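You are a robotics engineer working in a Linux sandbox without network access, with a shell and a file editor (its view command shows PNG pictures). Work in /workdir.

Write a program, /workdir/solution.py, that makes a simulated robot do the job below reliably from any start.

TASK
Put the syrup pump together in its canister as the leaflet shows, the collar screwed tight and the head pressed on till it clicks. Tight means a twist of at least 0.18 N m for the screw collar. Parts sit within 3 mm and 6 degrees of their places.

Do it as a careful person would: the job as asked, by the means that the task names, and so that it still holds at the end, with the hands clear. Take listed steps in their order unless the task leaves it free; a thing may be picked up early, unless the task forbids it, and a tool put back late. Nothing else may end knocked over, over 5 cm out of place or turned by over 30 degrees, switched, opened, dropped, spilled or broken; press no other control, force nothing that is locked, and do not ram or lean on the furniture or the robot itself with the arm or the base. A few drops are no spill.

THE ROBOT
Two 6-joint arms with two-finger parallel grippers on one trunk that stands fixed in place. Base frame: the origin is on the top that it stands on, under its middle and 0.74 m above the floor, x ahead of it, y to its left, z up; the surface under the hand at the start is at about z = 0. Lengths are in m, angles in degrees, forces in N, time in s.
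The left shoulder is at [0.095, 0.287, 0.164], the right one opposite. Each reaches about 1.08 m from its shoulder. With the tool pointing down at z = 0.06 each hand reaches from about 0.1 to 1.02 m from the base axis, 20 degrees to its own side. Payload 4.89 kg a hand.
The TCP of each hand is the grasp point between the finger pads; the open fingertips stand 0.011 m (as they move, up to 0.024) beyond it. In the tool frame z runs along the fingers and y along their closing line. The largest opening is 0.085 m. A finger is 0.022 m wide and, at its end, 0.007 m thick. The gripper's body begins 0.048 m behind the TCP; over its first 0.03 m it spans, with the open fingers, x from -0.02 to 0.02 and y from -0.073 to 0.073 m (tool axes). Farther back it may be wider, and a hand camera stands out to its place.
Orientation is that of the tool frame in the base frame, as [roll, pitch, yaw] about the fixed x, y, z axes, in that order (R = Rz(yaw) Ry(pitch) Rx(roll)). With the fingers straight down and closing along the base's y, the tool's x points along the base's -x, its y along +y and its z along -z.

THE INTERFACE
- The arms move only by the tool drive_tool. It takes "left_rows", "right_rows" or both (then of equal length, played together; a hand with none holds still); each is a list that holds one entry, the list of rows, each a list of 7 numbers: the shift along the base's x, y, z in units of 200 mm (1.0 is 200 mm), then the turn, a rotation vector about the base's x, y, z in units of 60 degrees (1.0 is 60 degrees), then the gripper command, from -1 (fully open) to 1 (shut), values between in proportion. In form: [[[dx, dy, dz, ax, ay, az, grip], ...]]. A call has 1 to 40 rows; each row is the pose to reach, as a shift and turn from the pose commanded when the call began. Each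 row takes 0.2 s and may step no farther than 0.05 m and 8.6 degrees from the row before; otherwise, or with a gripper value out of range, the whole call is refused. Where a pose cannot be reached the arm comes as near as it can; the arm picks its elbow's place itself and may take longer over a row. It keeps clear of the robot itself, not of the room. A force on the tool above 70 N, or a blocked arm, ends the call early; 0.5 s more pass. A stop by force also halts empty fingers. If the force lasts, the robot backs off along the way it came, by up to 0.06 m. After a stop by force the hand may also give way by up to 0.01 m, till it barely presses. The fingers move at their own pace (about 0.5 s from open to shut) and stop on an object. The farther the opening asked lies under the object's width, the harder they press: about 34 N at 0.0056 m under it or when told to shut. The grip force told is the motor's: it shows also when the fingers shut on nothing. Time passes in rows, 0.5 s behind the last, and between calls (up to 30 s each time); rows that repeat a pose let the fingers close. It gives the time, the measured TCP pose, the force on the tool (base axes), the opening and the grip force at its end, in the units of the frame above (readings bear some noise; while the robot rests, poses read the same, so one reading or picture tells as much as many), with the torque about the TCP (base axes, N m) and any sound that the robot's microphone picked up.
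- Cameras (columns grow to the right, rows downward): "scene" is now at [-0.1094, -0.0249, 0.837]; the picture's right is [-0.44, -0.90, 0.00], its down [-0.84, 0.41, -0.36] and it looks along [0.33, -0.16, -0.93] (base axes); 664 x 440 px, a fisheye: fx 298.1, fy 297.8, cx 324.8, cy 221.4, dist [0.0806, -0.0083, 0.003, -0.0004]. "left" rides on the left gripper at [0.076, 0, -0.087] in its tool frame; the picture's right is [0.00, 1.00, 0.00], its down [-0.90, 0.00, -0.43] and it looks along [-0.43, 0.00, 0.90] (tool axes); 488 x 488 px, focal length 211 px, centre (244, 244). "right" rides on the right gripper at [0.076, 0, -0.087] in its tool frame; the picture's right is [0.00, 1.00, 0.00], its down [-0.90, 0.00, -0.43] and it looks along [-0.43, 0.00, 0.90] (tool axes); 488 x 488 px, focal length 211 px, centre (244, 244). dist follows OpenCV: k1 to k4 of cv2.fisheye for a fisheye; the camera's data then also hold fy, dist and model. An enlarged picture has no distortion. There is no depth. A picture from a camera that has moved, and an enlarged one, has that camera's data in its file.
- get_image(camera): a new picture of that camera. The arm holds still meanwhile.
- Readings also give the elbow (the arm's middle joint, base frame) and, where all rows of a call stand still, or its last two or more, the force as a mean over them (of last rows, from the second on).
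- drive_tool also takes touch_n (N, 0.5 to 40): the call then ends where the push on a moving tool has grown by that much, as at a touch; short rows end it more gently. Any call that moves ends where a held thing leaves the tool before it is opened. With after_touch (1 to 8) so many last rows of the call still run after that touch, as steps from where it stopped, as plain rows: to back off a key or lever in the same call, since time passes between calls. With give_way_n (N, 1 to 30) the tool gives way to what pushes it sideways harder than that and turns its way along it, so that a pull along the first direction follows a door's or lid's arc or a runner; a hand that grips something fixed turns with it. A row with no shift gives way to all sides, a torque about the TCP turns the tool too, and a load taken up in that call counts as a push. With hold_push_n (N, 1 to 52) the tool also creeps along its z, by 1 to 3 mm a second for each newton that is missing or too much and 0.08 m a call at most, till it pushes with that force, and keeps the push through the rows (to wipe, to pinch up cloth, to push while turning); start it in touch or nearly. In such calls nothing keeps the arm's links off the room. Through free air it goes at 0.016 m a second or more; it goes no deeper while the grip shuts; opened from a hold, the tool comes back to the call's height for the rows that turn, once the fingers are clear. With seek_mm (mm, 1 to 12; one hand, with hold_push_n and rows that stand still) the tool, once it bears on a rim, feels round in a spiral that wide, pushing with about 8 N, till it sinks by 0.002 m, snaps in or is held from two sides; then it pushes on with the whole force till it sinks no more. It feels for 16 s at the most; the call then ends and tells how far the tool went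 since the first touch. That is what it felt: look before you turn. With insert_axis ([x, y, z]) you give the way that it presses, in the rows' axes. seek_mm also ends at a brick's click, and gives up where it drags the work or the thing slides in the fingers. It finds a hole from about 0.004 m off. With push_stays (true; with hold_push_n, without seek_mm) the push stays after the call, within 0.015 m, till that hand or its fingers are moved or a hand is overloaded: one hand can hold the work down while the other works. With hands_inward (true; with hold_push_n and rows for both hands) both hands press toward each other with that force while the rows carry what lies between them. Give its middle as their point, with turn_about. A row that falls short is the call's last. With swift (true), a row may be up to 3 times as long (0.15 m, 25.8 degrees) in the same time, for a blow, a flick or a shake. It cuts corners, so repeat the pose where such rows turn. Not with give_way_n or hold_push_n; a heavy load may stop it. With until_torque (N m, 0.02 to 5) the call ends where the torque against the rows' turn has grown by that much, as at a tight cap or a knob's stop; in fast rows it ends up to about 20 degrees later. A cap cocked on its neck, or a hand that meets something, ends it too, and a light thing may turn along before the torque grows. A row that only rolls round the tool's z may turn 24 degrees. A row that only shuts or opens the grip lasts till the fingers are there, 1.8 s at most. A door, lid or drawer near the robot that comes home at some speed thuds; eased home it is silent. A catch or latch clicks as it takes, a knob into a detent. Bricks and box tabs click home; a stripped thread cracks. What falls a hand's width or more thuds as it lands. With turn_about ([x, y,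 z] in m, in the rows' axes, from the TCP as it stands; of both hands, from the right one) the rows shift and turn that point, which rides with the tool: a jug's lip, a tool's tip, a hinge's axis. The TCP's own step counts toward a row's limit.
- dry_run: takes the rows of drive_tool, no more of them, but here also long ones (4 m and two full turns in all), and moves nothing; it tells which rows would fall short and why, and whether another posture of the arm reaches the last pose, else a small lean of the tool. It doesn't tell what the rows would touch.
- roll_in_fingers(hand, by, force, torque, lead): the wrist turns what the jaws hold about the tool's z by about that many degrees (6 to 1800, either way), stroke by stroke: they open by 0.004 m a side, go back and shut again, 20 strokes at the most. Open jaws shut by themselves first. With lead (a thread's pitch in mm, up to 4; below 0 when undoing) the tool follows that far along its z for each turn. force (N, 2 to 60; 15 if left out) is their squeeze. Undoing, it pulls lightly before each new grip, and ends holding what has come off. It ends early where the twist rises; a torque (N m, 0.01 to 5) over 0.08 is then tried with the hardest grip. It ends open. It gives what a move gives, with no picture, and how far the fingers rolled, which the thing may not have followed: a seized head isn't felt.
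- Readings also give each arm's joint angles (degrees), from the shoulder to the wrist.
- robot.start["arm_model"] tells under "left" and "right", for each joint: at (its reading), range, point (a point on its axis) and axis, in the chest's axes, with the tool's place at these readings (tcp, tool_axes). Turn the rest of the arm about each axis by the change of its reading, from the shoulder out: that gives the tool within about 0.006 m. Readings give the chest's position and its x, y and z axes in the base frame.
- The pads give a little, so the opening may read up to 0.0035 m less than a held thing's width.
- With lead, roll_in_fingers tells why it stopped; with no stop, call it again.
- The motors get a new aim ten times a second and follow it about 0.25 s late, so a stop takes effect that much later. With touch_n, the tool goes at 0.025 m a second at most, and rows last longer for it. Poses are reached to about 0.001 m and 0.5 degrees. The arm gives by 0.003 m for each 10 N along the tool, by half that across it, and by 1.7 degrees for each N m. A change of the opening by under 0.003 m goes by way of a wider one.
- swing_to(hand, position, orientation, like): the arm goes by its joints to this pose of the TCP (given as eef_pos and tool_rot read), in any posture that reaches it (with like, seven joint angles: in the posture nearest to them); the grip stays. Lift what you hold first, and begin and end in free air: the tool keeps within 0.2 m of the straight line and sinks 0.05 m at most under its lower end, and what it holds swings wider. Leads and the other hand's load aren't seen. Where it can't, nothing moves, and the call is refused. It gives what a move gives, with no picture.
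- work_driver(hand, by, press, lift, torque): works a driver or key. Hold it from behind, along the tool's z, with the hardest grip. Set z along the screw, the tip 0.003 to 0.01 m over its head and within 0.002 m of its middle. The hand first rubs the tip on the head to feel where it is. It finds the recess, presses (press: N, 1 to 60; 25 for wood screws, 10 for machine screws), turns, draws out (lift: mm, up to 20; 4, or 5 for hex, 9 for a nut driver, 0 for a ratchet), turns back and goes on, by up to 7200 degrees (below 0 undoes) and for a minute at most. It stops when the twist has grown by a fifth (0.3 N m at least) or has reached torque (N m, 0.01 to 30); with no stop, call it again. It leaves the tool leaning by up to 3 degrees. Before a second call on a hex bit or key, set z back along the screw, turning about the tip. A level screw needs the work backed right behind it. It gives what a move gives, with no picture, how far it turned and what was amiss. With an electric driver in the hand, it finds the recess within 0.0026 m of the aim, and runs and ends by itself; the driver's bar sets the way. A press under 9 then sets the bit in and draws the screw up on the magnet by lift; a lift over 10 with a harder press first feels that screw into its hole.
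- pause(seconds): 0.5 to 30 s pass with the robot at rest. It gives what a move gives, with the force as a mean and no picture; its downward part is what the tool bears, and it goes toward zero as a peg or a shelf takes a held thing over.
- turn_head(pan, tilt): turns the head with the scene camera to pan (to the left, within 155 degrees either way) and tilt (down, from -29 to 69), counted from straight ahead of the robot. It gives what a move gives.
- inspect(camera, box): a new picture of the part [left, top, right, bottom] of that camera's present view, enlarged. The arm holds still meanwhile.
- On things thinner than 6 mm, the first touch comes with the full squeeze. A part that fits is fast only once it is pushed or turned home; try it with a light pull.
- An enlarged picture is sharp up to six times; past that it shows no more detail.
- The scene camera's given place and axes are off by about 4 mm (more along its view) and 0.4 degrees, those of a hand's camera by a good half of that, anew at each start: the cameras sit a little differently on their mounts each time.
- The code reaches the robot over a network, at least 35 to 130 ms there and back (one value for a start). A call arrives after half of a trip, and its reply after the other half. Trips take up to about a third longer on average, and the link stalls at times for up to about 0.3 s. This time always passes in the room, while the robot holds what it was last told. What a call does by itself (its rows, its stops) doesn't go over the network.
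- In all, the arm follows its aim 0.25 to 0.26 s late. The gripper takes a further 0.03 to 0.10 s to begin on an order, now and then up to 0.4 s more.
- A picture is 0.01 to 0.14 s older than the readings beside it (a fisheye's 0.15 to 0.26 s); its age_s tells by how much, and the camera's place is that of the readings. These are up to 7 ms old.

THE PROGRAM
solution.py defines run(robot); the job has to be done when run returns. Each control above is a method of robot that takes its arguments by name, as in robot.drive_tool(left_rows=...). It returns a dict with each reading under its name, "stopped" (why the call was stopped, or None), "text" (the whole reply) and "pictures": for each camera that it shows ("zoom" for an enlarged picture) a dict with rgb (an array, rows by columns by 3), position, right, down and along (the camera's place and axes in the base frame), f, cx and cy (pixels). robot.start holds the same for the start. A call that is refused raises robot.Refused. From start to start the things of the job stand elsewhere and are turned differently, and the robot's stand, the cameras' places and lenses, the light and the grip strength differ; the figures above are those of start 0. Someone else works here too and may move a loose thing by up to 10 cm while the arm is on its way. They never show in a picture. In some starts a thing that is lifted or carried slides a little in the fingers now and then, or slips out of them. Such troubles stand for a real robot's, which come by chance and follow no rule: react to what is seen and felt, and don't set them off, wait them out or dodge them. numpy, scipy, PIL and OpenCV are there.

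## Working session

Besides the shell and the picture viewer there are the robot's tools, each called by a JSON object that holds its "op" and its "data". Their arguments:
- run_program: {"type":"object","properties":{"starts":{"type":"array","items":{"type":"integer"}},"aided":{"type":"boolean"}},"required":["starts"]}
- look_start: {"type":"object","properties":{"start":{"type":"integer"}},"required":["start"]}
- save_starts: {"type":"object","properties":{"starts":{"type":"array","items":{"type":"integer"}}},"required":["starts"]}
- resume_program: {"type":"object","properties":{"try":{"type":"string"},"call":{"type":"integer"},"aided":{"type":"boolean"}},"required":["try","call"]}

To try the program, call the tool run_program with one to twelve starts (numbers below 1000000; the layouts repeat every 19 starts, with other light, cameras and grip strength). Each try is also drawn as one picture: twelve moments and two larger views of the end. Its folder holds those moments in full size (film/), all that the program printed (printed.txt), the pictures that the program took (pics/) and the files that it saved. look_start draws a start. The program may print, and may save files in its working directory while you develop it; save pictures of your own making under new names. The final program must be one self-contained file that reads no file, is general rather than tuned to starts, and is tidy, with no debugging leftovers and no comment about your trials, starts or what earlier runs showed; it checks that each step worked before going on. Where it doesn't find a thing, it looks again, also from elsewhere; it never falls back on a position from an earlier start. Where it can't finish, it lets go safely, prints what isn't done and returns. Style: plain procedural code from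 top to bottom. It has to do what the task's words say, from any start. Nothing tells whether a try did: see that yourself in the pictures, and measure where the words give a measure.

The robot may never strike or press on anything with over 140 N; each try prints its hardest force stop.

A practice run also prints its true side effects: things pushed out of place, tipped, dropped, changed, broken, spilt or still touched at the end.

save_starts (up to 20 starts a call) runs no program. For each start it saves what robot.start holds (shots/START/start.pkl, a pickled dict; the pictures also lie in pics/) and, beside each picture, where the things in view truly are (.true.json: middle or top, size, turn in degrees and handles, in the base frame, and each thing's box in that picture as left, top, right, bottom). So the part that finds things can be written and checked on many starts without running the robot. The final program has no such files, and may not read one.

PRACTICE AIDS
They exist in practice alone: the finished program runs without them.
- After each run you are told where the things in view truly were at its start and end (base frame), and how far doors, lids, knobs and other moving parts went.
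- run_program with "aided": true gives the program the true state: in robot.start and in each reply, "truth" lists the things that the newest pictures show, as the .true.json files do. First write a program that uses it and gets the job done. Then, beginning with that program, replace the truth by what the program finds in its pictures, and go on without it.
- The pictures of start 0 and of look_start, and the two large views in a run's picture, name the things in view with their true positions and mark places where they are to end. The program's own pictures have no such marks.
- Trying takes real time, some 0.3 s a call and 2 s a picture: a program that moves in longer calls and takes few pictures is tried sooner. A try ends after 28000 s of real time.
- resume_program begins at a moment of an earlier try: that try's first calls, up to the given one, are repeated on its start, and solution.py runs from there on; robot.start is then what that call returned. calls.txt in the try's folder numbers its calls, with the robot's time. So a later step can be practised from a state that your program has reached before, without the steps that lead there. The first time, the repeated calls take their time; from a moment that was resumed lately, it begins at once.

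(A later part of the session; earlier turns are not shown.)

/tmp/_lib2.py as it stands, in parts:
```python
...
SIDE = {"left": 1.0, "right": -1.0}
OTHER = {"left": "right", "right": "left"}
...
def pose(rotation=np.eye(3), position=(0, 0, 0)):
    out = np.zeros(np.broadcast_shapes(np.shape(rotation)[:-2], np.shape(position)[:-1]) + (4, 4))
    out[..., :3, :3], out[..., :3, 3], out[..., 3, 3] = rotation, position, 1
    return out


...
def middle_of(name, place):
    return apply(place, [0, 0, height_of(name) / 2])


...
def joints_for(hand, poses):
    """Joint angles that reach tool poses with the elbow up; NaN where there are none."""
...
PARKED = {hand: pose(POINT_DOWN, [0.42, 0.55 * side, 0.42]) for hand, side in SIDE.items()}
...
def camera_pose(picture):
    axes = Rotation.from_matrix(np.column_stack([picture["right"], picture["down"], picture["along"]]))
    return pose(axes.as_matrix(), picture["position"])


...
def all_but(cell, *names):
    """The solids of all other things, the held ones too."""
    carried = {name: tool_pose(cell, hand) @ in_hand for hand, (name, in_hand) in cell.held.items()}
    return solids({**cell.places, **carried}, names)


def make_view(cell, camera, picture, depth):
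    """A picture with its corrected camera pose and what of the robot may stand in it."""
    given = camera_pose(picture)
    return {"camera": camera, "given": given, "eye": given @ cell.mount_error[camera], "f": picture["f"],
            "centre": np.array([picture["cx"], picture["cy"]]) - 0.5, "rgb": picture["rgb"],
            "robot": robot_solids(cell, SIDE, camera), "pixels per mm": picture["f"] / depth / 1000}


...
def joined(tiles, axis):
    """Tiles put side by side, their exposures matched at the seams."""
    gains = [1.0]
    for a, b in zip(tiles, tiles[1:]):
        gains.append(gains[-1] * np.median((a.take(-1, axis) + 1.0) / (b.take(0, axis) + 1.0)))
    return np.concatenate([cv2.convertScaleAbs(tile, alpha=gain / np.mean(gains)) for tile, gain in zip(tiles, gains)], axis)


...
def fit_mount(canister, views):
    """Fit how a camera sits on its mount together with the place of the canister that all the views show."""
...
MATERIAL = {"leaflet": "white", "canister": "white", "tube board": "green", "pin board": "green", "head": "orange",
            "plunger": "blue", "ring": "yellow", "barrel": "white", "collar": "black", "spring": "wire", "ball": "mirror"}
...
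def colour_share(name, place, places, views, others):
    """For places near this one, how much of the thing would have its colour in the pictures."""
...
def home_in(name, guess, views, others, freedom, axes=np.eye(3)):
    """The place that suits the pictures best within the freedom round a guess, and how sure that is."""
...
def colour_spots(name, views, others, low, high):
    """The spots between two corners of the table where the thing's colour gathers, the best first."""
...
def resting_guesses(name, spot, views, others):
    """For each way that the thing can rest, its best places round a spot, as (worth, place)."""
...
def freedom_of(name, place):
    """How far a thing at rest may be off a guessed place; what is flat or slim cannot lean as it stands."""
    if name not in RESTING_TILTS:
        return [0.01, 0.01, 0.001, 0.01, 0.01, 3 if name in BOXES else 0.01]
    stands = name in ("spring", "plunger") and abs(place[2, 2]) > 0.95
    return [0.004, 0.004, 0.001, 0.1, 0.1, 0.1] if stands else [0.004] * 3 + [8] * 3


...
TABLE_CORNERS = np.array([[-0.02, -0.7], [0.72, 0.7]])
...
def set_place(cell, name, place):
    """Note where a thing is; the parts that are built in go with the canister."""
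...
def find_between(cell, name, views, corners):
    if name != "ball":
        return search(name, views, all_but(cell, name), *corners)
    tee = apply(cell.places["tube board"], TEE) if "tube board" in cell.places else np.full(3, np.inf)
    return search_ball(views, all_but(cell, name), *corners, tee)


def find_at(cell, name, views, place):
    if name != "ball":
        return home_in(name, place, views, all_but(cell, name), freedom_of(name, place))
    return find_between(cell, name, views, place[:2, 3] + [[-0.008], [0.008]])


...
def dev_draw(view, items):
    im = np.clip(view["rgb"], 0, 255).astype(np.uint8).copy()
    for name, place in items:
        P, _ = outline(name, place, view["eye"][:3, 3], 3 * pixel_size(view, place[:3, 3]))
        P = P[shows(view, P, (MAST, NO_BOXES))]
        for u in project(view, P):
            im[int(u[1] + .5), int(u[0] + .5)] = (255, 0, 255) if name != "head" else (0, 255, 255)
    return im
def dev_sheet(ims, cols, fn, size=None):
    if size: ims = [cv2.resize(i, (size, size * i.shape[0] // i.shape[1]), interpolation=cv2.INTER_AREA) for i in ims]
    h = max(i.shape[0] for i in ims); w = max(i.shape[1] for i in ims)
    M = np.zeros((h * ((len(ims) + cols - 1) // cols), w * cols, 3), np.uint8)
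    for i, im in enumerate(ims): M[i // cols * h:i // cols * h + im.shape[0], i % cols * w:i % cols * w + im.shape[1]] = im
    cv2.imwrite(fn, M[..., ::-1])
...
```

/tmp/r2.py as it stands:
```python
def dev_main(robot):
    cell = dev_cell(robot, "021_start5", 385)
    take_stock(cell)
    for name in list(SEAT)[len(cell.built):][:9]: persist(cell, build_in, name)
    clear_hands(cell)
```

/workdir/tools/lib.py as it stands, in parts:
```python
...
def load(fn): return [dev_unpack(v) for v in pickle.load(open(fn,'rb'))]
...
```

{"op": "run_program", "data": {"starts": [100,101,102,103,104,105]}}

```text
start 100: the program ran to its end; ended at 959 s after 518 calls; force stops 0; side effects: none; picture: runs/027_start100/film.png
truly, at the start (base frame, m): syrup canister middle [0.394, 0.07, 0.072], turned -7.0 degrees; pump barrel middle [0.192, 0.233, 0.017], turned 136.0 degrees; steel spring middle [0.366, 0.244, 0.029], turned 82.0 degrees; pump plunger middle [0.287, 0.271, 0.046], turned 172.0 degrees; portion ring middle [0.406, -0.127, 0.015], turned 127.0 degrees; screw collar middle [0.444, -0.278, 0.025], turned 87.0 degrees; pump head middle [0.284, -0.201, 0.023], turned 120.0 degrees; leaflet middle [0.601, 0.112, 0.133], turned -94.0 degrees; parts board middle [0.338, -0.193, 0.017], turned -87.0 degrees; parts board middle [0.31, 0.343, 0.042], turned -106.0 degrees
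truly, at the end (base frame, m): syrup canister middle [0.394, 0.07, 0.072], turned -7.0 degrees; pump plunger middle [0.394, 0.07, 0.172], turned -98.0 degrees; portion ring middle [0.394, 0.07, 0.169], turned 137.0 degrees; screw collar middle [0.394, 0.07, 0.146], turned -116.0 degrees; pump head middle [0.39, 0.041, 0.212], turned -7.0 degrees
Trouble: the spring slipped out of the fingers.
Trouble: the spring slipped out of the fingers.
The pump is put together.

start 101: the program ran to its end; ended at 925 s after 495 calls; force stops 0; side effects: none; picture: runs/027_start101/film.png
truly, at the start (base frame, m): syrup canister middle [0.316, 0.016, 0.072], turned -126.0 degrees; pump barrel middle [0.264, 0.177, 0.015], turned 172.0 degrees; steel spring middle [0.367, 0.362, 0.029], turned 33.0 degrees; pump plunger middle [0.426, 0.416, 0.046], turned -135.0 degrees; portion ring middle [0.449, -0.232, 0.015], turned 136.0 degrees; screw collar middle [0.406, -0.327, 0.025], turned -170.0 degrees; pump head middle [0.217, -0.217, 0.023], turned -98.0 degrees; leaflet middle [0.608, 0.019, 0.133], turned -92.0 degrees; parts board middle [0.328, 0.369, 0.042], turned -94.0 degrees; parts board middle [0.343, -0.235, 0.017], turned -78.0 degrees
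truly, at the end (base frame, m): syrup canister middle [0.316, 0.016, 0.072], turned -133.0 degrees; steel spring middle [0.317, 0.015, 0.113], turned -73.0 degrees; pump plunger middle [0.317, 0.015, 0.172], turned 16.0 degrees; portion ring middle [0.317, 0.015, 0.169], turned 41.0 degrees; screw collar middle [0.316, 0.016, 0.146], turned -97.0 degrees; pump head middle [0.295, 0.035, 0.212], turned -133.0 degrees
Trouble: the spring slipped out of the fingers.
The pump is put together.

start 102: the program ran to its end; ended at 599 s after 429 calls; force stops 0; side effects: none; picture: runs/027_start102/film.png
truly, at the start (base frame, m): syrup canister middle [0.19, -0.062, 0.072], turned 171.0 degrees; pump barrel middle [0.207, 0.278, 0.023], turned -72.0 degrees; steel spring middle [0.398, 0.253, 0.029], turned 105.0 degrees; pump plunger middle [0.384, 0.191, 0.046], turned -129.0 degrees; portion ring middle [0.316, 0.018, 0.007], turned 7.0 degrees; screw collar middle [0.379, -0.172, 0.017], turned -119.0 degrees; pump head middle [0.333, -0.442, 0.023], turned 115.0 degrees; leaflet middle [0.568, -0.067, 0.133], turned -90.0 degrees; parts board middle [0.301, 0.186, 0.042], turned -89.0 degrees
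truly, at the end (base frame, m): syrup canister middle [0.19, -0.062, 0.072], turned 171.0 degrees; pump barrel middle [0.19, -0.062, 0.093], turned -162.0 degrees; valve ball middle [0.19, -0.062, 0.085], turned 135.0 degrees; steel spring middle [0.382, 0.109, 0.018], turned 97.0 degrees; pump plunger middle [0.384, 0.191, 0.046], turned -129.0 degrees; portion ring middle [0.316, 0.018, 0.007], turned 7.0 degrees; screw collar middle [0.379, -0.172, 0.017], turned -119.0 degrees; pump head middle [0.333, -0.442, 0.023], turned 115.0 degrees
Trouble: the spring slipped out of the fingers.
Trouble: the left hand finds no place to look at the spring from.
Trouble: the left hand finds no place to look at the spring from.
Trouble: the left hand finds no place to look at the spring from.
Trouble: the left hand finds no place to look at the spring from.
Trouble: the left hand finds no place to look at the spring from.
Trouble: the left hand finds no place to look at the spring from.
Trouble: the left hand finds no place to look at the spring from.
Giving up, as the step failed again and again. Not done: spring, plunger, collar, ring, head.

start 103: the program ran to its end; ended at 861 s after 442 calls; force stops 0; side effects: none; picture: runs/027_start103/film.png
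truly, at the start (base frame, m): syrup canister middle [0.344, 0.003, 0.072], turned -106.0 degrees; pump barrel middle [0.322, 0.213, 0.022], turned 94.0 degrees; steel spring middle [0.194, 0.227, 0.029], turned -86.0 degrees; pump plunger middle [0.244, 0.328, 0.046], turned -33.0 degrees; portion ring middle [0.217, -0.231, 0.015], turned 118.0 degrees; screw collar middle [0.199, -0.372, 0.025], turned 49.0 degrees; pump head middle [0.399, -0.355, 0.023], turned 161.0 degrees; leaflet middle [0.562, 0.036, 0.133], turned -88.0 degrees; parts board middle [0.28, -0.317, 0.017], turned -72.0 degrees
truly, at the end (base frame, m): syrup canister middle [0.343, 0.003, 0.072], turned -109.0 degrees; pump plunger middle [0.344, 0.003, 0.172], turned 179.0 degrees; portion ring middle [0.344, 0.003, 0.169], turned -62.0 degrees; screw collar middle [0.343, 0.003, 0.146], turned 32.0 degrees; pump head middle [0.317, 0.013, 0.212], turned -109.0 degrees
Trouble: the head is not where it was.
The pump is put together.

start 104: the program ran to its end; ended at 859 s after 454 calls; force stops 0; side effects: none; picture: runs/027_start104/film.png
truly, at the start (base frame, m): syrup canister middle [0.378, -0.051, 0.072], turned 135.0 degrees; pump barrel middle [0.249, 0.262, 0.023], turned 5.0 degrees; valve ball middle [0.318, 0.147, 0.027], turned -88.0 degrees; steel spring middle [0.237, 0.032, 0.021], turned -63.0 degrees; pump plunger middle [0.333, 0.188, 0.046], turned -164.0 degrees; portion ring middle [0.432, -0.414, 0.015], turned -126.0 degrees; screw collar middle [0.339, -0.219, 0.017], turned 124.0 degrees; pump head middle [0.388, -0.534, 0.018], turned -6.0 degrees; leaflet middle [0.631, -0.131, 0.133], turned -89.0 degrees; parts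 board middle [0.356, 0.208, 0.042], turned -88.0 degrees; parts board middle [0.341, -0.411, 0.017], turned -75.0 degrees
truly, at the end (base frame, m): syrup canister middle [0.377, -0.051, 0.072], turned 133.0 degrees; pump barrel middle [0.378, -0.052, 0.093], turned -66.0 degrees; valve ball middle [0.378, -0.051, 0.085], turned 165.0 degrees; pump plunger middle [0.378, -0.051, 0.172], turned -45.0 degrees; portion ring middle [0.378, -0.052, 0.169], turned -61.0 degrees; screw collar middle [0.377, -0.051, 0.146], turned -173.0 degrees; pump head middle [0.399, -0.032, 0.212], turned 133.0 degrees; parts board middle [0.341, -0.411, 0.017], turned -75.0 degrees
Trouble: the ring is not where it was.
The pump is put together.

start 105: the program ran to its end; ended at 895 s after 428 calls; force stops 0; side effects: none; picture: runs/027_start105/film.png
truly, at the start (base frame, m): syrup canister middle [0.279, -0.047, 0.072], turned 102.0 degrees; pump barrel middle [0.358, -0.179, 0.015], turned 31.0 degrees; steel spring middle [0.147, 0.128, 0.029], turned 136.0 degrees; pump plunger middle [0.345, 0.334, 0.046], turned 85.0 degrees; portion ring middle [0.394, -0.041, 0.007], turned 89.0 degrees; screw collar middle [0.213, -0.423, 0.025], turned -64.0 degrees; pump head middle [0.202, -0.188, 0.015], turned 88.0 degrees; leaflet middle [0.556, -0.151, 0.133], turned -93.0 degrees; parts board middle [0.248, 0.218, 0.042], turned -80.0 degrees; parts board middle [0.305, -0.378, 0.017], turned -91.0 degrees
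truly, at the end (base frame, m): syrup canister middle [0.279, -0.047, 0.072], turned 102.0 degrees; pump barrel middle [0.28, -0.048, 0.093], turned 107.0 degrees; pump plunger middle [0.279, -0.048, 0.172], turned -121.0 degrees; portion ring middle [0.279, -0.048, 0.169], turned 79.0 degrees; screw collar middle [0.279, -0.047, 0.146], turned -152.0 degrees; pump head middle [0.307, -0.041, 0.212], turned 103.0 degrees
The pump is put together.
```

View /workdir/runs/027_start102/film.png

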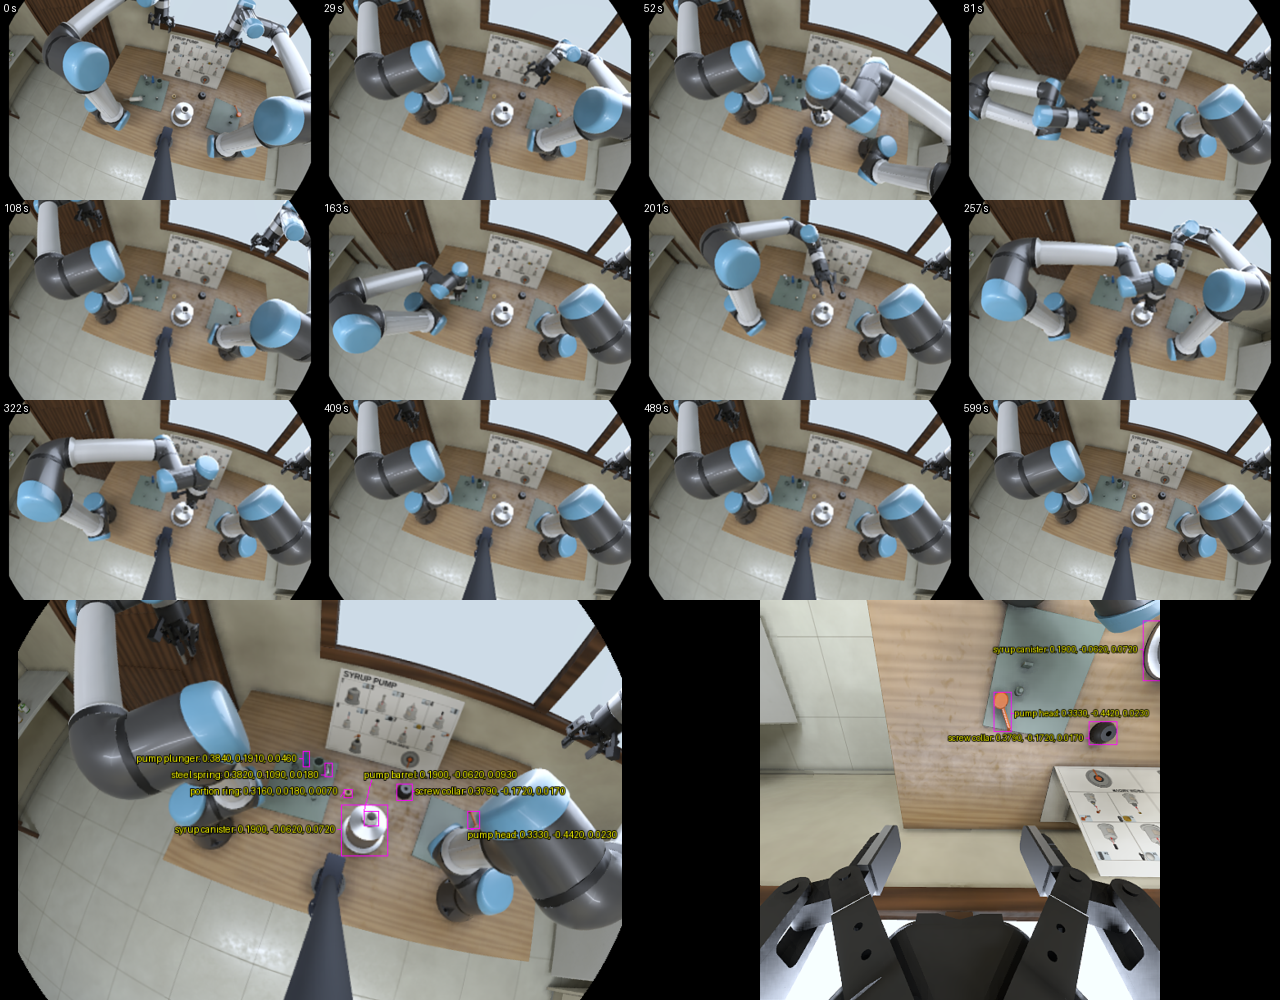

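```bash
cd /workdir; ls runs/027_start102 runs/027_start102/pics | head -30; ls runs/027_start102/pics | wc -l; head -5 runs/027_start102/calls.txt; for s in 100 101 102; do grep -n -i "left\b.*held\|held thing\|thud" runs/027_start$s/calls.txt | cut -c1-200 | head; done; df -h /workdir | tail -1; du -sh runs
```

```text
runs/027_start102:
calls.txt
film
film.png
pics
printed.txt
solution.py

runs/027_start102/pics:
000_left.json
000_left.png
000_right.json
000_right.png
000_scene.json
000_scene.png
006_zoom.json
006_zoom.png
007_zoom.json
007_zoom.png
008_zoom.json
008_zoom.png
009_zoom.json
009_zoom.png
010_zoom.json
010_zoom.png
011_zoom.json
011_zoom.png
013_zoom.json
013_zoom.png
014_zoom.json
540
1 2.4 s drive_tool
2 4.7 s drive_tool
3 8.0 s drive_tool
4 9.9 s drive_tool
5 10.0 s inspect
/dev/vda        252G  6.6G   75G   9% /
4.8G	runs
```

```bash
cd /workdir && cat tools/lib.py; cat tools/surv.py; cat tools/res.sh; cat src/dev_resume.py; tail -45 runs/027_start102/calls.txt | tr '\n' ';'; ls runs/027_start102/pics | grep zoom.png | tail -30 | tr '\n' ' '; cat runs/027_start102/pics/006_zoom.json
```

```text
import sys,json,os,time,glob,pickle
def build(extra=(), pat='[a-z]_*.py'):
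    return ''.join(open(f).read() for f in sorted(glob.glob('/workdir/src/'+pat))+['/workdir/src/dev_tools.py']+list(extra))
_s=build(); open('/tmp/_lib%d.py'%(os.getpid()%4),'w').write(_s); exec(compile(_s,'/tmp/_lib%d.py'%(os.getpid()%4),'exec'))
def load(fn): return [dev_unpack(v) for v in pickle.load(open(fn,'rb'))]
def truth_of(n):
    T={}
    for c in('scene','left','right'):
        t=json.load(open(f'/workdir/shots/{n%19}/pics/000_{c}.true.json')); t=t if isinstance(t,list) else t['things']
        for e in t:
            k=e['name'].split()[-1]
            if k=='board': k='tube board' if e['centre'][2]>.03 else 'pin board'
            T[k]=e
    return T
def run_of(n): return f'/workdir/runs/{"013" if n<12 else "014"}_start{n}/views.pkl'
def load_layout(n):
    V=load(run_of(n))
    for v in V[:4]:
        im=v['rgb']; v['rgb']=joined([joined([im[y:y+488,x:x+488] for y in (0,488)],0) for x in (0,488,976)],1)
    return V
def load_cal(n):
    V=load_layout(n); M=pickle.load(open('/workdir/tools/mounts.pkl','rb'))[n]
    for v in V: v['eye']=v['given']@M[v['camera']]
    return V
def truth_full(n):
    T=truth_of(n); n%=19
    if n==1: T['ring']=dict(centre=[.323,-.512,.015],yaw=0,tilt=0)
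    if n==10: T['collar']=dict(centre=[.213,-.423,.025],yaw=0,tilt=0)
    if n==16: T['head']=dict(centre=[.2,-.527,.023],yaw=-85,tilt=0)
    if 'ball' not in T and 'tube board' in T: T['ball']=dict(centre=apply(pose(turn(UP,T['tube board']['yaw']+90),[*T['tube board']['centre'][:2],0]),[-.04,-.06,.027]).tolist(),yaw=0,tilt=0)
    return T
exec(open('/workdir/tools/lib.py').read())
import resource
for n in map(int,sys.argv[1:]):
    P=pickle.load(open(run_of(n),'rb'))[:4]; V=[dev_unpack(p) for p in P]; M=pickle.load(open('/workdir/tools/mounts.pkl','rb'))[n]
    for v in V:
        im=v['rgb']; v['rgb']=joined([joined([im[y:y+488,x:x+488] for y in (0,488)],0) for x in (0,488,976)],1); v['eye']=v['given']@M[v['camera']]
    T=truth_full(n); cell=SimpleNamespace(places={},held={},built=['canister']); out=[]; t0=time.process_time()
    for name in MATERIAL:
        p,s=find_between(cell,name,V,TABLE_CORNERS); set_place(cell,name,p)
        e=np.linalg.norm((apply(p,[.029*(name=='head'),0,height_of(name)/2])-T[name]['centre'])[:2])*1000 if name in T else -1
        out.append(f"{name[:4]} {s:.2f}/{e:.0f}")
    print(n,*out,f"cpu {time.process_time()-t0:.0f} MB",resource.getrusage(0).ru_maxrss//1000,flush=True)
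# res.sh RUN N : dev build that takes stock and finishes the job from call N of RUN
cat > /tmp/r2.py <<E2
def dev_main(robot):
    cell = dev_cell(robot, "$1", $2)
    take_stock(cell)
    for name in list(SEAT)[len(cell.built):][:${3:-9}]: persist(cell, build_in, name)
    clear_hands(cell)
E2
bash /workdir/tools/mk.sh src/dev_resume.py /tmp/r2.py


class _Robot:
    def __init__(self, robot): self._r = robot; self.start = dict(robot.start); self.start["pictures"] = {h: robot.get_image(camera=h)["pictures"][h] for h in SIDE}
    def __getattr__(self, k): return getattr(self._r, k)
def dev_cell(robot, run, n):
    robot = _Robot(robot); V = [p for p in pickle.load(open(f"/workdir/runs/{run}/views.pkl", "rb")) if p["n"] <= n]; p = V[-1]
    cell = SimpleNamespace(robot=robot, readings=dict(robot.start), places=p["places"], bumps=0, far=p["places"]["leaflet"][0, 3] + .08, built=p["built"],
                           handled=set(list(SEAT)[:len(p["built"]) + 1]), fastened={"collar"} & set(p["built"]), missed_grips=[], held={}, mount={},
                           held_width={h: robot.start[h + "_width"] for h in SIDE}, asked={h: robot.start[h + "_width"] for h in SIDE},
                           mount_error={q["camera"]: np.linalg.inv(q["given"]) @ q["eye"] for q in V})
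    for h in SIDE:
        cell.mount[h] = np.linalg.inv(tool_pose(cell, h)) @ camera_pose(robot.start["pictures"][h]); cell.asked[h] = min(cell.asked[h], FULL_OPENING)
        if robot.start[h + "_gripper_force"] > 5:
            cell.asked[h] = 0
            if robot.start[h + "_width"] > .004 and h in p["held"]: cell.held[h] = p["held"][h]
    _S["cell"] = cell; _S["n"] = n + 2
    return cell
def run(robot):
    try: dev_main(robot)
    finally: pickle.dump(DEV["views"], open("views.pkl", "wb")); _log("END")
385 545.9 s drive_tool;386 546.0 s inspect;387 546.0 s inspect;388 546.1 s inspect;389 546.1 s inspect;390 546.2 s inspect;391 546.2 s inspect;392 553.1 s drive_tool;393 553.1 s inspect;394 553.2 s inspect;395 559.4 s drive_tool;396 568.5 s pause;397 572.4 s drive_tool;398 572.5 s inspect;399 572.5 s inspect;400 572.6 s inspect;401 572.6 s inspect;402 572.7 s inspect;403 572.8 s inspect;404 575.5 s drive_tool;405 575.5 s inspect;406 575.6 s inspect;407 575.6 s inspect;408 575.7 s inspect;409 575.8 s inspect;410 575.8 s inspect;411 578.5 s drive_tool;412 582.5 s drive_tool;413 582.5 s inspect;414 582.6 s inspect;415 582.6 s inspect;416 582.7 s inspect;417 582.7 s inspect;418 582.8 s inspect;419 585.7 s drive_tool;420 585.7 s inspect;421 585.8 s inspect;422 585.8 s inspect;423 585.9 s inspect;424 585.9 s inspect;425 586.0 s inspect;426 592.7 s drive_tool;427 592.7 s inspect;428 592.8 s inspect;429 599.0 s drive_tool;428_zoom.png 429_zoom.png 432_zoom.png 433_zoom.png 437_zoom.png 438_zoom.png 439_zoom.png 440_zoom.png 441_zoom.png 442_zoom.png 444_zoom.png 445_zoom.png 446_zoom.png 447_zoom.png 448_zoom.png 449_zoom.png 453_zoom.png 454_zoom.png 455_zoom.png 456_zoom.png 457_zoom.png 458_zoom.png 460_zoom.png 461_zoom.png 462_zoom.png 463_zoom.png 464_zoom.png 465_zoom.png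 467_zoom.png 468_zoom.png {"position": [0.4229, 0.099, 0.5063], "right": [0.0018, 1.0, 0.0005], "down": [0.9033, -0.0019, 0.4291], "along": [0.4291, -0.0002, -0.9033], "f": 635.8, "cx": 735.0, "cy": 735.0, "age_s": 0.063}
```

```bash
cd /workdir && ls runs/027_start102/pics | grep png | sed 's/.png//' | tr '\n' ' ' | cut -c1-3000; awk '{printf "%s:%s ", $1, substr($4,1,1)}' runs/027_start102/calls.txt | cut -c1-2600
```

```text
000_left 000_right 000_scene 006_zoom 007_zoom 008_zoom 009_zoom 010_zoom 011_zoom 013_zoom 014_zoom 016_zoom 017_zoom 018_zoom 019_zoom 023_zoom 024_zoom 025_zoom 026_zoom 027_zoom 028_zoom 030_zoom 031_zoom 032_zoom 033_zoom 034_zoom 035_zoom 038_zoom 040_zoom 043_zoom 046_zoom 050_zoom 054_zoom 057_zoom 060_zoom 064_zoom 068_zoom 072_zoom 073_zoom 074_zoom 075_zoom 076_zoom 077_zoom 079_zoom 080_zoom 081_zoom 082_zoom 083_zoom 084_zoom 088_zoom 089_zoom 090_zoom 091_zoom 092_zoom 093_zoom 096_zoom 097_zoom 098_zoom 099_zoom 100_zoom 101_zoom 105_zoom 107_zoom 108_zoom 112_zoom 126_zoom 127_zoom 128_zoom 129_zoom 130_zoom 131_zoom 145_zoom 147_zoom 148_zoom 151_zoom 153_zoom 154_zoom 159_zoom 174_zoom 175_zoom 176_zoom 177_zoom 195_zoom 196_zoom 199_zoom 201_zoom 202_zoom 205_zoom 224_zoom 225_zoom 226_zoom 227_zoom 228_zoom 229_zoom 231_zoom 232_zoom 233_zoom 234_zoom 235_zoom 236_zoom 240_zoom 241_zoom 242_zoom 243_zoom 244_zoom 245_zoom 247_zoom 248_zoom 249_zoom 250_zoom 251_zoom 252_zoom 254_zoom 255_zoom 260_zoom 261_zoom 262_zoom 263_zoom 264_zoom 265_zoom 267_zoom 268_zoom 269_zoom 270_zoom 271_zoom 272_zoom 276_zoom 277_zoom 278_zoom 279_zoom 280_zoom 281_zoom 283_zoom 284_zoom 285_zoom 286_zoom 287_zoom 288_zoom 290_zoom 291_zoom 296_zoom 297_zoom 298_zoom 299_zoom 300_zoom 301_zoom 303_zoom 304_zoom 305_zoom 306_zoom 307_zoom 308_zoom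 311_zoom 312_zoom 313_zoom 314_zoom 315_zoom 316_zoom 318_zoom 319_zoom 320_zoom 321_zoom 322_zoom 323_zoom 326_zoom 327_zoom 331_zoom 332_zoom 333_zoom 334_zoom 335_zoom 336_zoom 338_zoom 339_zoom 340_zoom 341_zoom 342_zoom 343_zoom 347_zoom 348_zoom 349_zoom 350_zoom 351_zoom 352_zoom 354_zoom 355_zoom 356_zoom 357_zoom 358_zoom 359_zoom 361_zoom 362_zoom 367_zoom 368_zoom 369_zoom 370_zoom 371_zoom 372_zoom 374_zoom 375_zoom 376_zoom 377_zoom 378_zoom 379_zoom 382_zoom 383_zoom 384_zoom 385_zoom 386_zoom 387_zoom 389_zoom 390_zoom 391_zoom 392_zoom 393_zoom 394_zoom 396_zoom 397_zoom 402_zoom 403_zoom 404_zoom 405_zoom 406_zoom 407_zoom 409_zoom 410_zoom 411_zoom 412_zoom 413_zoom 414_zoom 417_zoom 418_zoom 419_zoom 420_zoom 421_zoom 422_zoom 424_zoom 425_zoom 426_zoom 427_zoom 428_zoom 429_zoom 432_zoom 433_zoom 437_zoom 438_zoom 439_zoom 440_zoom 441_zoom 442_zoom 444_zoom 445_zoom 446_zoom 447_zoom 448_zoom 449_zoom 453_zoom 454_zoom 455_zoom 456_zoom 457_zoom 458_zoom 460_zoom 461_zoom 462_zoom 463_zoom 464_zoom 465_zoom 467_zoom 468_zoom 
1:d 2:d 3:d 4:d 5:i 6:i 7:i 8:i 9:i 10:i 11:d 12:i 13:i 14:i 15:i 16:i 17:i 18:d 19:d 20:i 21:i 22:i 23:i 24:i 25:i 26:d 27:i 28:i 29:i 30:i 31:i 32:i 33:d 34:i 35:d 36:i 37:d 38:i 39:d 40:i 41:d 42:d 43:i 44:d 45:d 46:i 47:d 48:i 49:d 50:i 51:d 52:d 53:i 54:d 55:d 56:i 57:d 58:d 59:i 60:i 61:i 62:i 63:i 64:i 65:d 66:i 67:i 68:i 69:i 70:i 71:i 72:d 73:d 74:i 75:i 76:i 77:i 78:i 79:i 80:d 81:i 82:i 83:i 84:i 85:i 86:i 87:d 88:d 89:i 90:d 91:i 92:i 93:d 94:d 95:i 96:d 97:d 98:d 99:d 100:d 101:d 102:d 103:d 104:d 105:d 106:i 107:i 108:i 109:i 110:i 111:i 112:d 113:d 114:d 115:d 116:d 117:d 118:d 119:d 120:d 121:d 122:d 123:i 124:d 125:i 126:i 127:d 128:i 129:d 130:i 131:i 132:d 133:d 134:d 135:i 136:d 137:d 138:d 139:d 140:d 141:d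 142:d 143:d 144:d 145:d 146:d 147:d 148:d 149:i 150:i 151:i 152:i 153:d 154:d 155:d 156:d 157:d 158:d 159:d 160:d 161:d 162:d 163:d 164:d 165:d 166:d 167:d 168:i 169:i 170:d 171:i 172:d 173:i 174:i 175:d 176:d 177:i 178:d 179:d 180:d 181:d 182:d 183:d 184:d 185:d 186:d 187:d 188:d 189:d 190:p 191:d 192:d 193:d 194:i 195:i 196:i 197:i 198:i 199:i 200:d 201:i 202:i 203:i 204:i 205:i 206:i 207:d 208:d 209:i 210:i 211:i 212:i 213:i 214:i 215:d 216:i 217:i 218:i 219:i 220:i 221:i 222:d 223:i 224:i 225:d 226:p 227:d 228:i 229:i 230:i 231:i 232:i 233:i 234:d 235:i 236:i 237:i 238:i 239:i 240:i 241:d 242:d 243:i 244:i 245:i 246:i 247:i 248:i 249:d 250:i 251:i 252:i 253:i 254:i 255:i 256:d 257:i 258:i 259:d 260:p 261:d 262:i 263:i 264:i 265:i 266:i 267:i 268:d 269:i 270:i 271:i 272:i 273:i 274:i 275:d 276:d 277:i 278:i 279:i 280:i 281:i 282:i 283:d 284:i 285:i 286:i 287:i 288:i 289:i 290:d 291:i 292:i 293:d 294:p 295:d 296:i 297:i 298:i 299:i 300:i 301:i 302:d 303:i 304:i 305:i 306:i 307:i 308:i 309:d 310:d 311:i 312:i 313:i 314:i 315:i 316:i 317:d 318:i 319:i 320:i 321:i 322:i 323:i 324:d 325:i 326:i 327:d 328:p 329:d 330:i 331:i 332:i 333:i 334:i 335:i 336:d 337:i 338:i 339:i 340:i 341:i 342:i 343:d 344:d 345:i 346:i 347:i 348:i 349:i 350:i 351:d 352:i 353:i 354:i 355:i 356:i 357:i 358:d 359:i 360:i 361:d 362:p 363:d 364:i 365:i 366:i 367:i 368:i 369:i 370:d 371:i 372:i 373:i 374:i 375:i 376:i 377:d 378:d 379:i 380:i 381:i 382:i 383:i 384:i 385:d 386:i 387:i 388:i 389:i 390:i 391:i 392:d 393:i 394:i 395:d 396:p 397:d 398:i 399:i 400:i 401:i 402:i 403:i 404:d 405:i 406:i 407:i 408:i 409:i 410:i 411:d 412:d 413:i 414:i 415:i 416:i 417:i 418:i 419:d 420:i 421:i 422:i 423:i 424:i 425:i 426:d 427:i 428:i 429:d 
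```

```bash
cd /workdir && cat > tools/replay.py <<'E'
# offline views from the pics/ of an un-aided run
exec(open('/workdir/tools/lib.py').read())
def pic(run, i, cam='zoom'):
    p = json.load(open(f'/workdir/runs/{run}/pics/{i:03d}_{cam}.json')); p['rgb'] = cv2.imread(f'/workdir/runs/{run}/pics/{i:03d}_{cam}.png')[..., ::-1].copy(); return p
MOUNT = pose(Rotation.from_matrix(np.column_stack([[0,1,0],[-.9033,0,-.429],[-.429,0,.9033]])).as_matrix(), [.0765,0,-.0868])
def new_cell(): return SimpleNamespace(places={}, held={}, built=['canister'], readings={}, mount=dict.fromkeys(SIDE, MOUNT), mount_error=dict.fromkeys(SIDE, np.eye(4)), far=.7, missed_grips=[], bumps=0)
def set_tool(cell, hand, tool, width=.085):
    R = cell.readings; R[hand+'_eef_pos'] = tool[:3,3]; R[hand+'_tool_rot'] = Rotation.from_matrix(tool[:3,:3]).as_euler('xyz', degrees=True)
    R[hand+'_joint angles'] = np.insert(joints_for(hand, tool)[0], 2, 0); R[hand+'_width'] = width
def view_of(cell, run, i, hand, depth=.26, wide=False, width=.085):
    p = pic(run, i); set_tool(cell, hand, camera_pose(p) @ np.linalg.inv(MOUNT), width); set_tool(cell, OTHER[hand], PARKED[OTHER[hand]])
    if wide:
        p['rgb'] = joined([joined([pic(run, i+2*c+r)['rgb'] for r in (0,1)], 0) for c in range(3)], 1); depth = p['position'][2]
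    return make_view(cell, hand, p, depth)
E
cat > /tmp/t.py <<'E'
exec(open('/workdir/tools/replay.py').read())
run='027_start102'; cell=new_cell()
can=pose(position=[.19,-.062,0])
for h,idx in (('right',[38,40,43,46,50]),('left',[54,57,60,64,68])):
    e,can,a=fit_mount(can,[view_of(cell,run,i,h,.32) for i in idx]); cell.mount_error[h]=e; print(h,e[:3,3]*1000,can[:3,3]*1000,a)
V=[view_of(cell,run,i,h,wide=True) for i,h in zip([72,79,88,96],['left','left','right','right'])]
for name in MATERIAL:
    p,s=find_between(cell,name,V,TABLE_CORNERS); set_place(cell,name,p); print(name,round(s,2),middle_of(name,p)*1000)
cell.built+=['barrel','ball']; set_place(cell,'canister',cell.places['canister'])
pickle.dump(cell,open('/tmp/cell102.pkl','wb'))
for idx in ([224,231,240,247],[260,267,276,283],[437,444,453,460]):
    V=[view_of(cell,run,i,h,wide=True,width=.032 if h=='left' else .085) for i,h in zip(idx,['left','left','right','right'])]
    print('at',find_at(cell,'spring',V,cell.places['spring'])[1])
    p,s=find_between(cell,'spring',V,TABLE_CORNERS); print(round(s,2),middle_of('spring',p)*1000,p[:3,2]*90)
dev_sheet([dev_draw(v,[('spring',p)]) for v in V],2,'/tmp/show.png',900)
E
python /tmp/t.py
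```

```text
right [0.3 1.3 0.4] [190.  -62.1  -1.1] [np.float64(0.4505261386716326), np.float64(0.7346830604853581), np.float64(0.7847654851516224), np.float64(0.748076731521766), np.float64(0.7600989121487213)]
left [1.  0.8 0.5] [190.  -61.3  -0.8] [np.float64(0.7496472399255295), np.float64(0.6882078226786061), np.float64(0.7227964190675216), np.float64(0.7956210151772399), np.float64(0.788575186816839)]
leaflet 0.56 [574.5 -66.8  -0.5]
canister 0.62 [189.8 -62.   70.3]
tube board 0.68 [300.  185.5  39.4]
pin board 0.71 [ 261.2 -364.4   14.5]
head 0.81 [ 306.5 -454.8   21.3]
plunger 0.72 [383.2 189.9  45.1]
ring 0.88 [315.6  18.    6.1]
barrel 0.38 [206.7 277.4  23.6]
collar 0.64 [ 379.  -172.3   15.7]
spring 0.52 [398.6 252.2  26.6]
ball 0.42 [261. 125.  26.]
at 0.02528290841969154
0.39 [481.6  35.4   9.6] [  0.2 -89.9  -3.6]
at 0.022395286061125882
0.38 [482.   37.5   8.1] [  2.9 -88.1 -17.9]
at 0.027829339014738108
0.44 [481.9  36.6   7.9] [  2.3 -89.3 -11. ]
```

View /tmp/show.png

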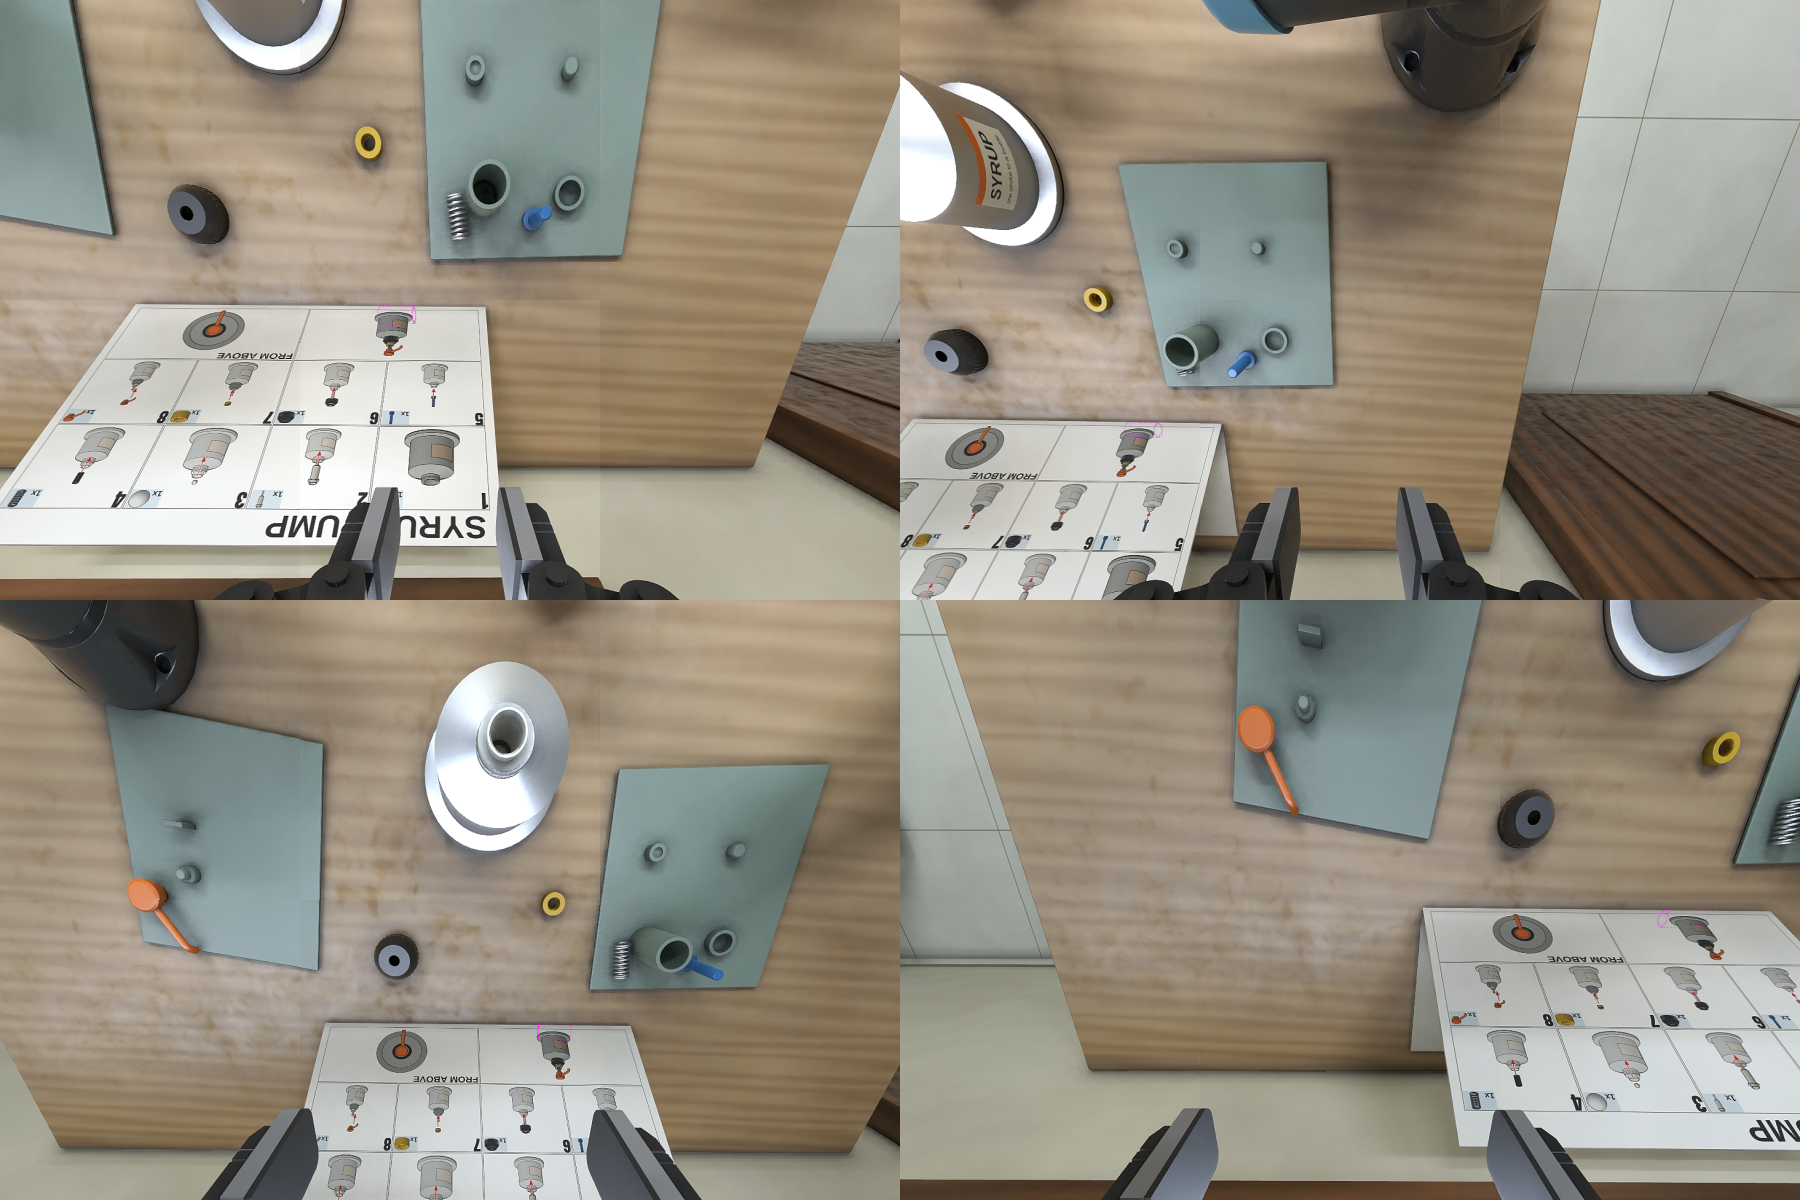

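```bash
cd /workdir && cat > /tmp/t2.py <<'E'
exec(open('/workdir/tools/replay.py').read())
run='027_start102'; cell=pickle.load(open('/tmp/cell102.pkl','rb'))
for idx in ([224,231,240,247],[437,444,453,460]):
    V=[view_of(cell,run,i,h,wide=True,width=.032 if h=='left' else .085) for i,h in zip(idx,['left','left','right','right'])]
    others=all_but(cell,'spring')
    for s in colour_spots('spring',V,others,*TABLE_CORNERS)+[np.array([.382,.109,.012])]:
        print('spot',s*1000)
        for w,p in resting_guesses('spring',s,V,others):
            q,su=home_in('spring',p,V,others,freedom_of('spring',p))
            print(f'   {w:.2f}',middle_of('spring',p)*1000,p[:3,2]*90,f'-> {su:.2f}',middle_of('spring',q)*1000,q[:3,2]*90, f"{colour_share('spring',q,q[None],V,others)[0]:.2f}")
dev_sheet([np.dstack([v['wire']]*3) for v in V],2,'/tmp/show.png',800)
E
python /tmp/t2.py
```

```text
spot [379. 104.  27.]
   0.37 [374.2 106.8  28. ] [ 0.  0. 90.] -> 0.28 [372.9 107.2  28.9] [-0.  -0.3 90. ] 0.59
   0.48 [382.1 107.3  17. ] [-88.6 -15.6   0. ] -> 0.32 [381.8 107.9  15.8] [-88.6 -15.4  -2.8] 0.61
   0.45 [379.6 109.6  17. ] [89.5  9.4  0. ] -> 0.34 [381.6 108.5  15.2] [88.9 13.9  2.2] 0.62
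spot [397. 116.  12.]
   0.32 [384.4 108.4  28. ] [ 0.  0. 90.] -> 0.26 [382.4 109.7  29.7] [-0.   0.2 90. ] 0.55
   0.35 [384.6 108.6  17. ] [87.3 21.8  0. ] -> 0.33 [381.8 108.5  15.3] [88.9 14.1  2. ] 0.62
   0.34 [384.5 108.9  17. ] [-88.6 -15.6   0. ] -> 0.31 [381.5 107.7  16.2] [-88.3 -17.4  -0.1] 0.61
spot [472.  38.  27.]
   0.23 [482.8  43.4  20. ] [ 0.  0. 90.] -> 0.22 [483.2  44.7  16.6] [-0. -0. 90.] 0.47
   0.37 [482.8  35.9   9. ] [ 12.5 -89.1   0. ] -> 0.39 [481.6  35.4   9.6] [  0.2 -89.9  -3.6] 0.67
   0.35 [480.5  33.4   9. ] [-6.3 89.8  0. ] -> 0.43 [481.6  33.6   9.4] [ 0.9 90.  -0.6] 0.73
spot [ 472. -166.   27.]
   0.23 [ 480.2 -160.6   20. ] [ 0.  0. 90.] -> 0.23 [ 479.6 -167.4   20.5] [-0.1 -0.1 90. ] 0.62
   0.31 [ 480.5 -162.9    9. ] [ 6.3 89.8  0. ] -> 0.29 [ 480.5 -161.5    8.8] [-4.7 85.8 26.6] 0.54
   0.31 [ 480.2 -175.9    9. ] [ 12.5 -89.1   0. ] -> 0.33 [ 481.  -181.8    5.7] [  5.5 -85.7 -26.8] 0.56
spot [358. 107.  12.]
   0.29 [368.8 107.2  28. ] [ 0.  0. 90.] -> 0.29 [372.9 107.3  29.1] [ 0.1 -0.2 90. ] 0.59
   0.38 [368.8 117.9  17. ] [ 36.6 -82.2   0. ] -> 0.30 [371.8 120.8  17.7] [  6.3 -89.8  -2. ] 0.52
   0.27 [368.9 110.   17. ] [89.9 -3.1  0. ] -> 0.34 [381.7 109.1  14.4] [89.  10.   8.8] 0.60
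spot [475.  17.  27.]
   0.16 [480.6  27.6  20. ] [ 0.  0. 90.] -> 0.19 [482.2  40.1  20.3] [ 0.1  0.2 90. ] 0.39
   0.32 [480.9  27.9   9. ] [ 6.3 89.8  0. ] -> 0.40 [481.8  30.2   8.1] [  4.9  88.1 -17.6] 0.73
   0.30 [480.6  25.3   9. ] [  0. -90.   0.] -> 0.46 [481.9  33.9   7.7] [ -2.7 -89.2  11.4] 0.79
spot [382. 109.  12.]
   0.33 [385.  106.6  28. ] [ 0.  0. 90.] -> 0.25 [384.8 107.1  25.3] [-0.1 -0.1 90. ] 0.61
   0.47 [379.9 109.7  17. ] [-89.9  -3.1   0. ] -> 0.33 [381.6 108.6  16.1] [-89.1 -12.8   0.8] 0.61
   0.45 [380.  109.4  17. ] [89.5  9.4  0. ] -> 0.32 [381.5 107.9  15.7] [88.5 16.6 -0.3] 0.62
spot [382. 110.  12.]
   0.33 [387.6 107.6  28. ] [ 0.  0. 90.] -> 0.24 [386.7 108.1  29.3] [ 0.1 -0.1 90. ] 0.55
   0.45 [379.9 108.1  17. ] [-89.9  -3.1   0. ] -> 0.33 [381.6 106.8  14.8] [-88.2 -17.6   2.6] 0.61
   0.44 [380.  107.8  17. ] [89.5  9.4  0. ] -> 0.34 [381.9 108.   14.2] [89.  13.  -1.3] 0.56
spot [472.  35.  27.]
   0.22 [480.2  37.8  20. ] [ 0.  0. 90.] -> 0.18 [482.1  39.   20.5] [ 0.  -0.3 90. ] 0.37
   0.35 [482.8  35.5   9. ] [  0. -90.   0.] -> 0.44 [481.9  36.6   7.9] [  2.3 -89.3 -11. ] 0.74
   0.32 [483.1  35.6   9. ] [-6.3 89.8  0. ] -> 0.43 [481.8  33.    8.1] [ 1.  90.  -1.9] 0.72
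spot [ 472. -166.   27.]
   0.23 [ 480.2 -160.6   20. ] [ 0.  0. 90.] -> 0.24 [ 481.6 -160.8   20. ] [-0.2  0.2 90. ] 0.51
   0.31 [ 480.5 -160.3    9. ] [ 6.3 89.8  0. ] -> 0.36 [ 480.8 -162.5    6.5] [-1.  89.9  4.8] 0.60
   0.29 [ 480.2 -175.9    9. ] [ 12.5 -89.1   0. ] -> 0.30 [ 480.2 -179.1    8.3] [ -2.3 -89.6   7.9] 0.52
spot [364.  98.  27.]
   0.36 [374.8 106.   28. ] [ 0.  0. 90.] -> 0.29 [378.6 108.6  28.3] [ 0.2 -0.2 90. ] 0.57
   0.36 [374.9 109.1  17. ] [-89.9  -3.1   0. ] -> 0.33 [381.7 106.9  14.7] [-88.3 -17.3   2.5] 0.61
   0.34 [374.9 108.8  17. ] [89.9 -3.1  0. ] -> 0.32 [381.5 106.8  15. ] [88.  18.3 -4.2] 0.59
spot [403. 113.  12.]
   0.29 [390.4 108.   28. ] [ 0.  0. 90.] -> 0.27 [388.1 108.4  29.8] [ 0.1 -0.1 90. ] 0.54
   0.27 [390.6 108.2  17. ] [87.3 21.8  0. ] -> 0.33 [382.  108.1  13.8] [89.1 12.9 -1.6] 0.56
   0.26 [398.3 111.1  17. ] [-88.6 -15.6   0. ] -> 0.21 [400.4 110.5  13.6] [-89.6  -2.4  -8. ] 0.34
spot [475.  56.  27.]
   0.19 [483.2  45.8  20. ] [ 0.  0. 90.] -> 0.17 [482.7  39.1  17.7] [ 0.2  0.2 90. ] 0.37
   0.29 [480.9  46.1   9. ] [ 6.3 89.8  0. ] -> 0.39 [482.5  42.2   5.8] [ 0.8 90.  -0.9] 0.60
   0.26 [480.6  43.5   9. ] [  0. -90.   0.] -> 0.45 [481.8  34.6   7.9] [ -0.3 -90.    0.1] 0.76
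spot [382. 109.  12.]
   0.36 [372.  106.6  28. ] [ 0.  0. 90.] -> 0.29 [378.7 108.8  28.2] [-0.1 -0.1 90. ] 0.57
   0.45 [379.9 109.7  17. ] [-89.9  -3.1   0. ] -> 0.32 [381.6 106.7  15.2] [-88.2 -17.5   3.1] 0.62
   0.43 [380.  109.4  17. ] [89.5  9.4  0. ] -> 0.32 [381.5 106.8  15. ] [88.1 18.  -4. ] 0.59
```

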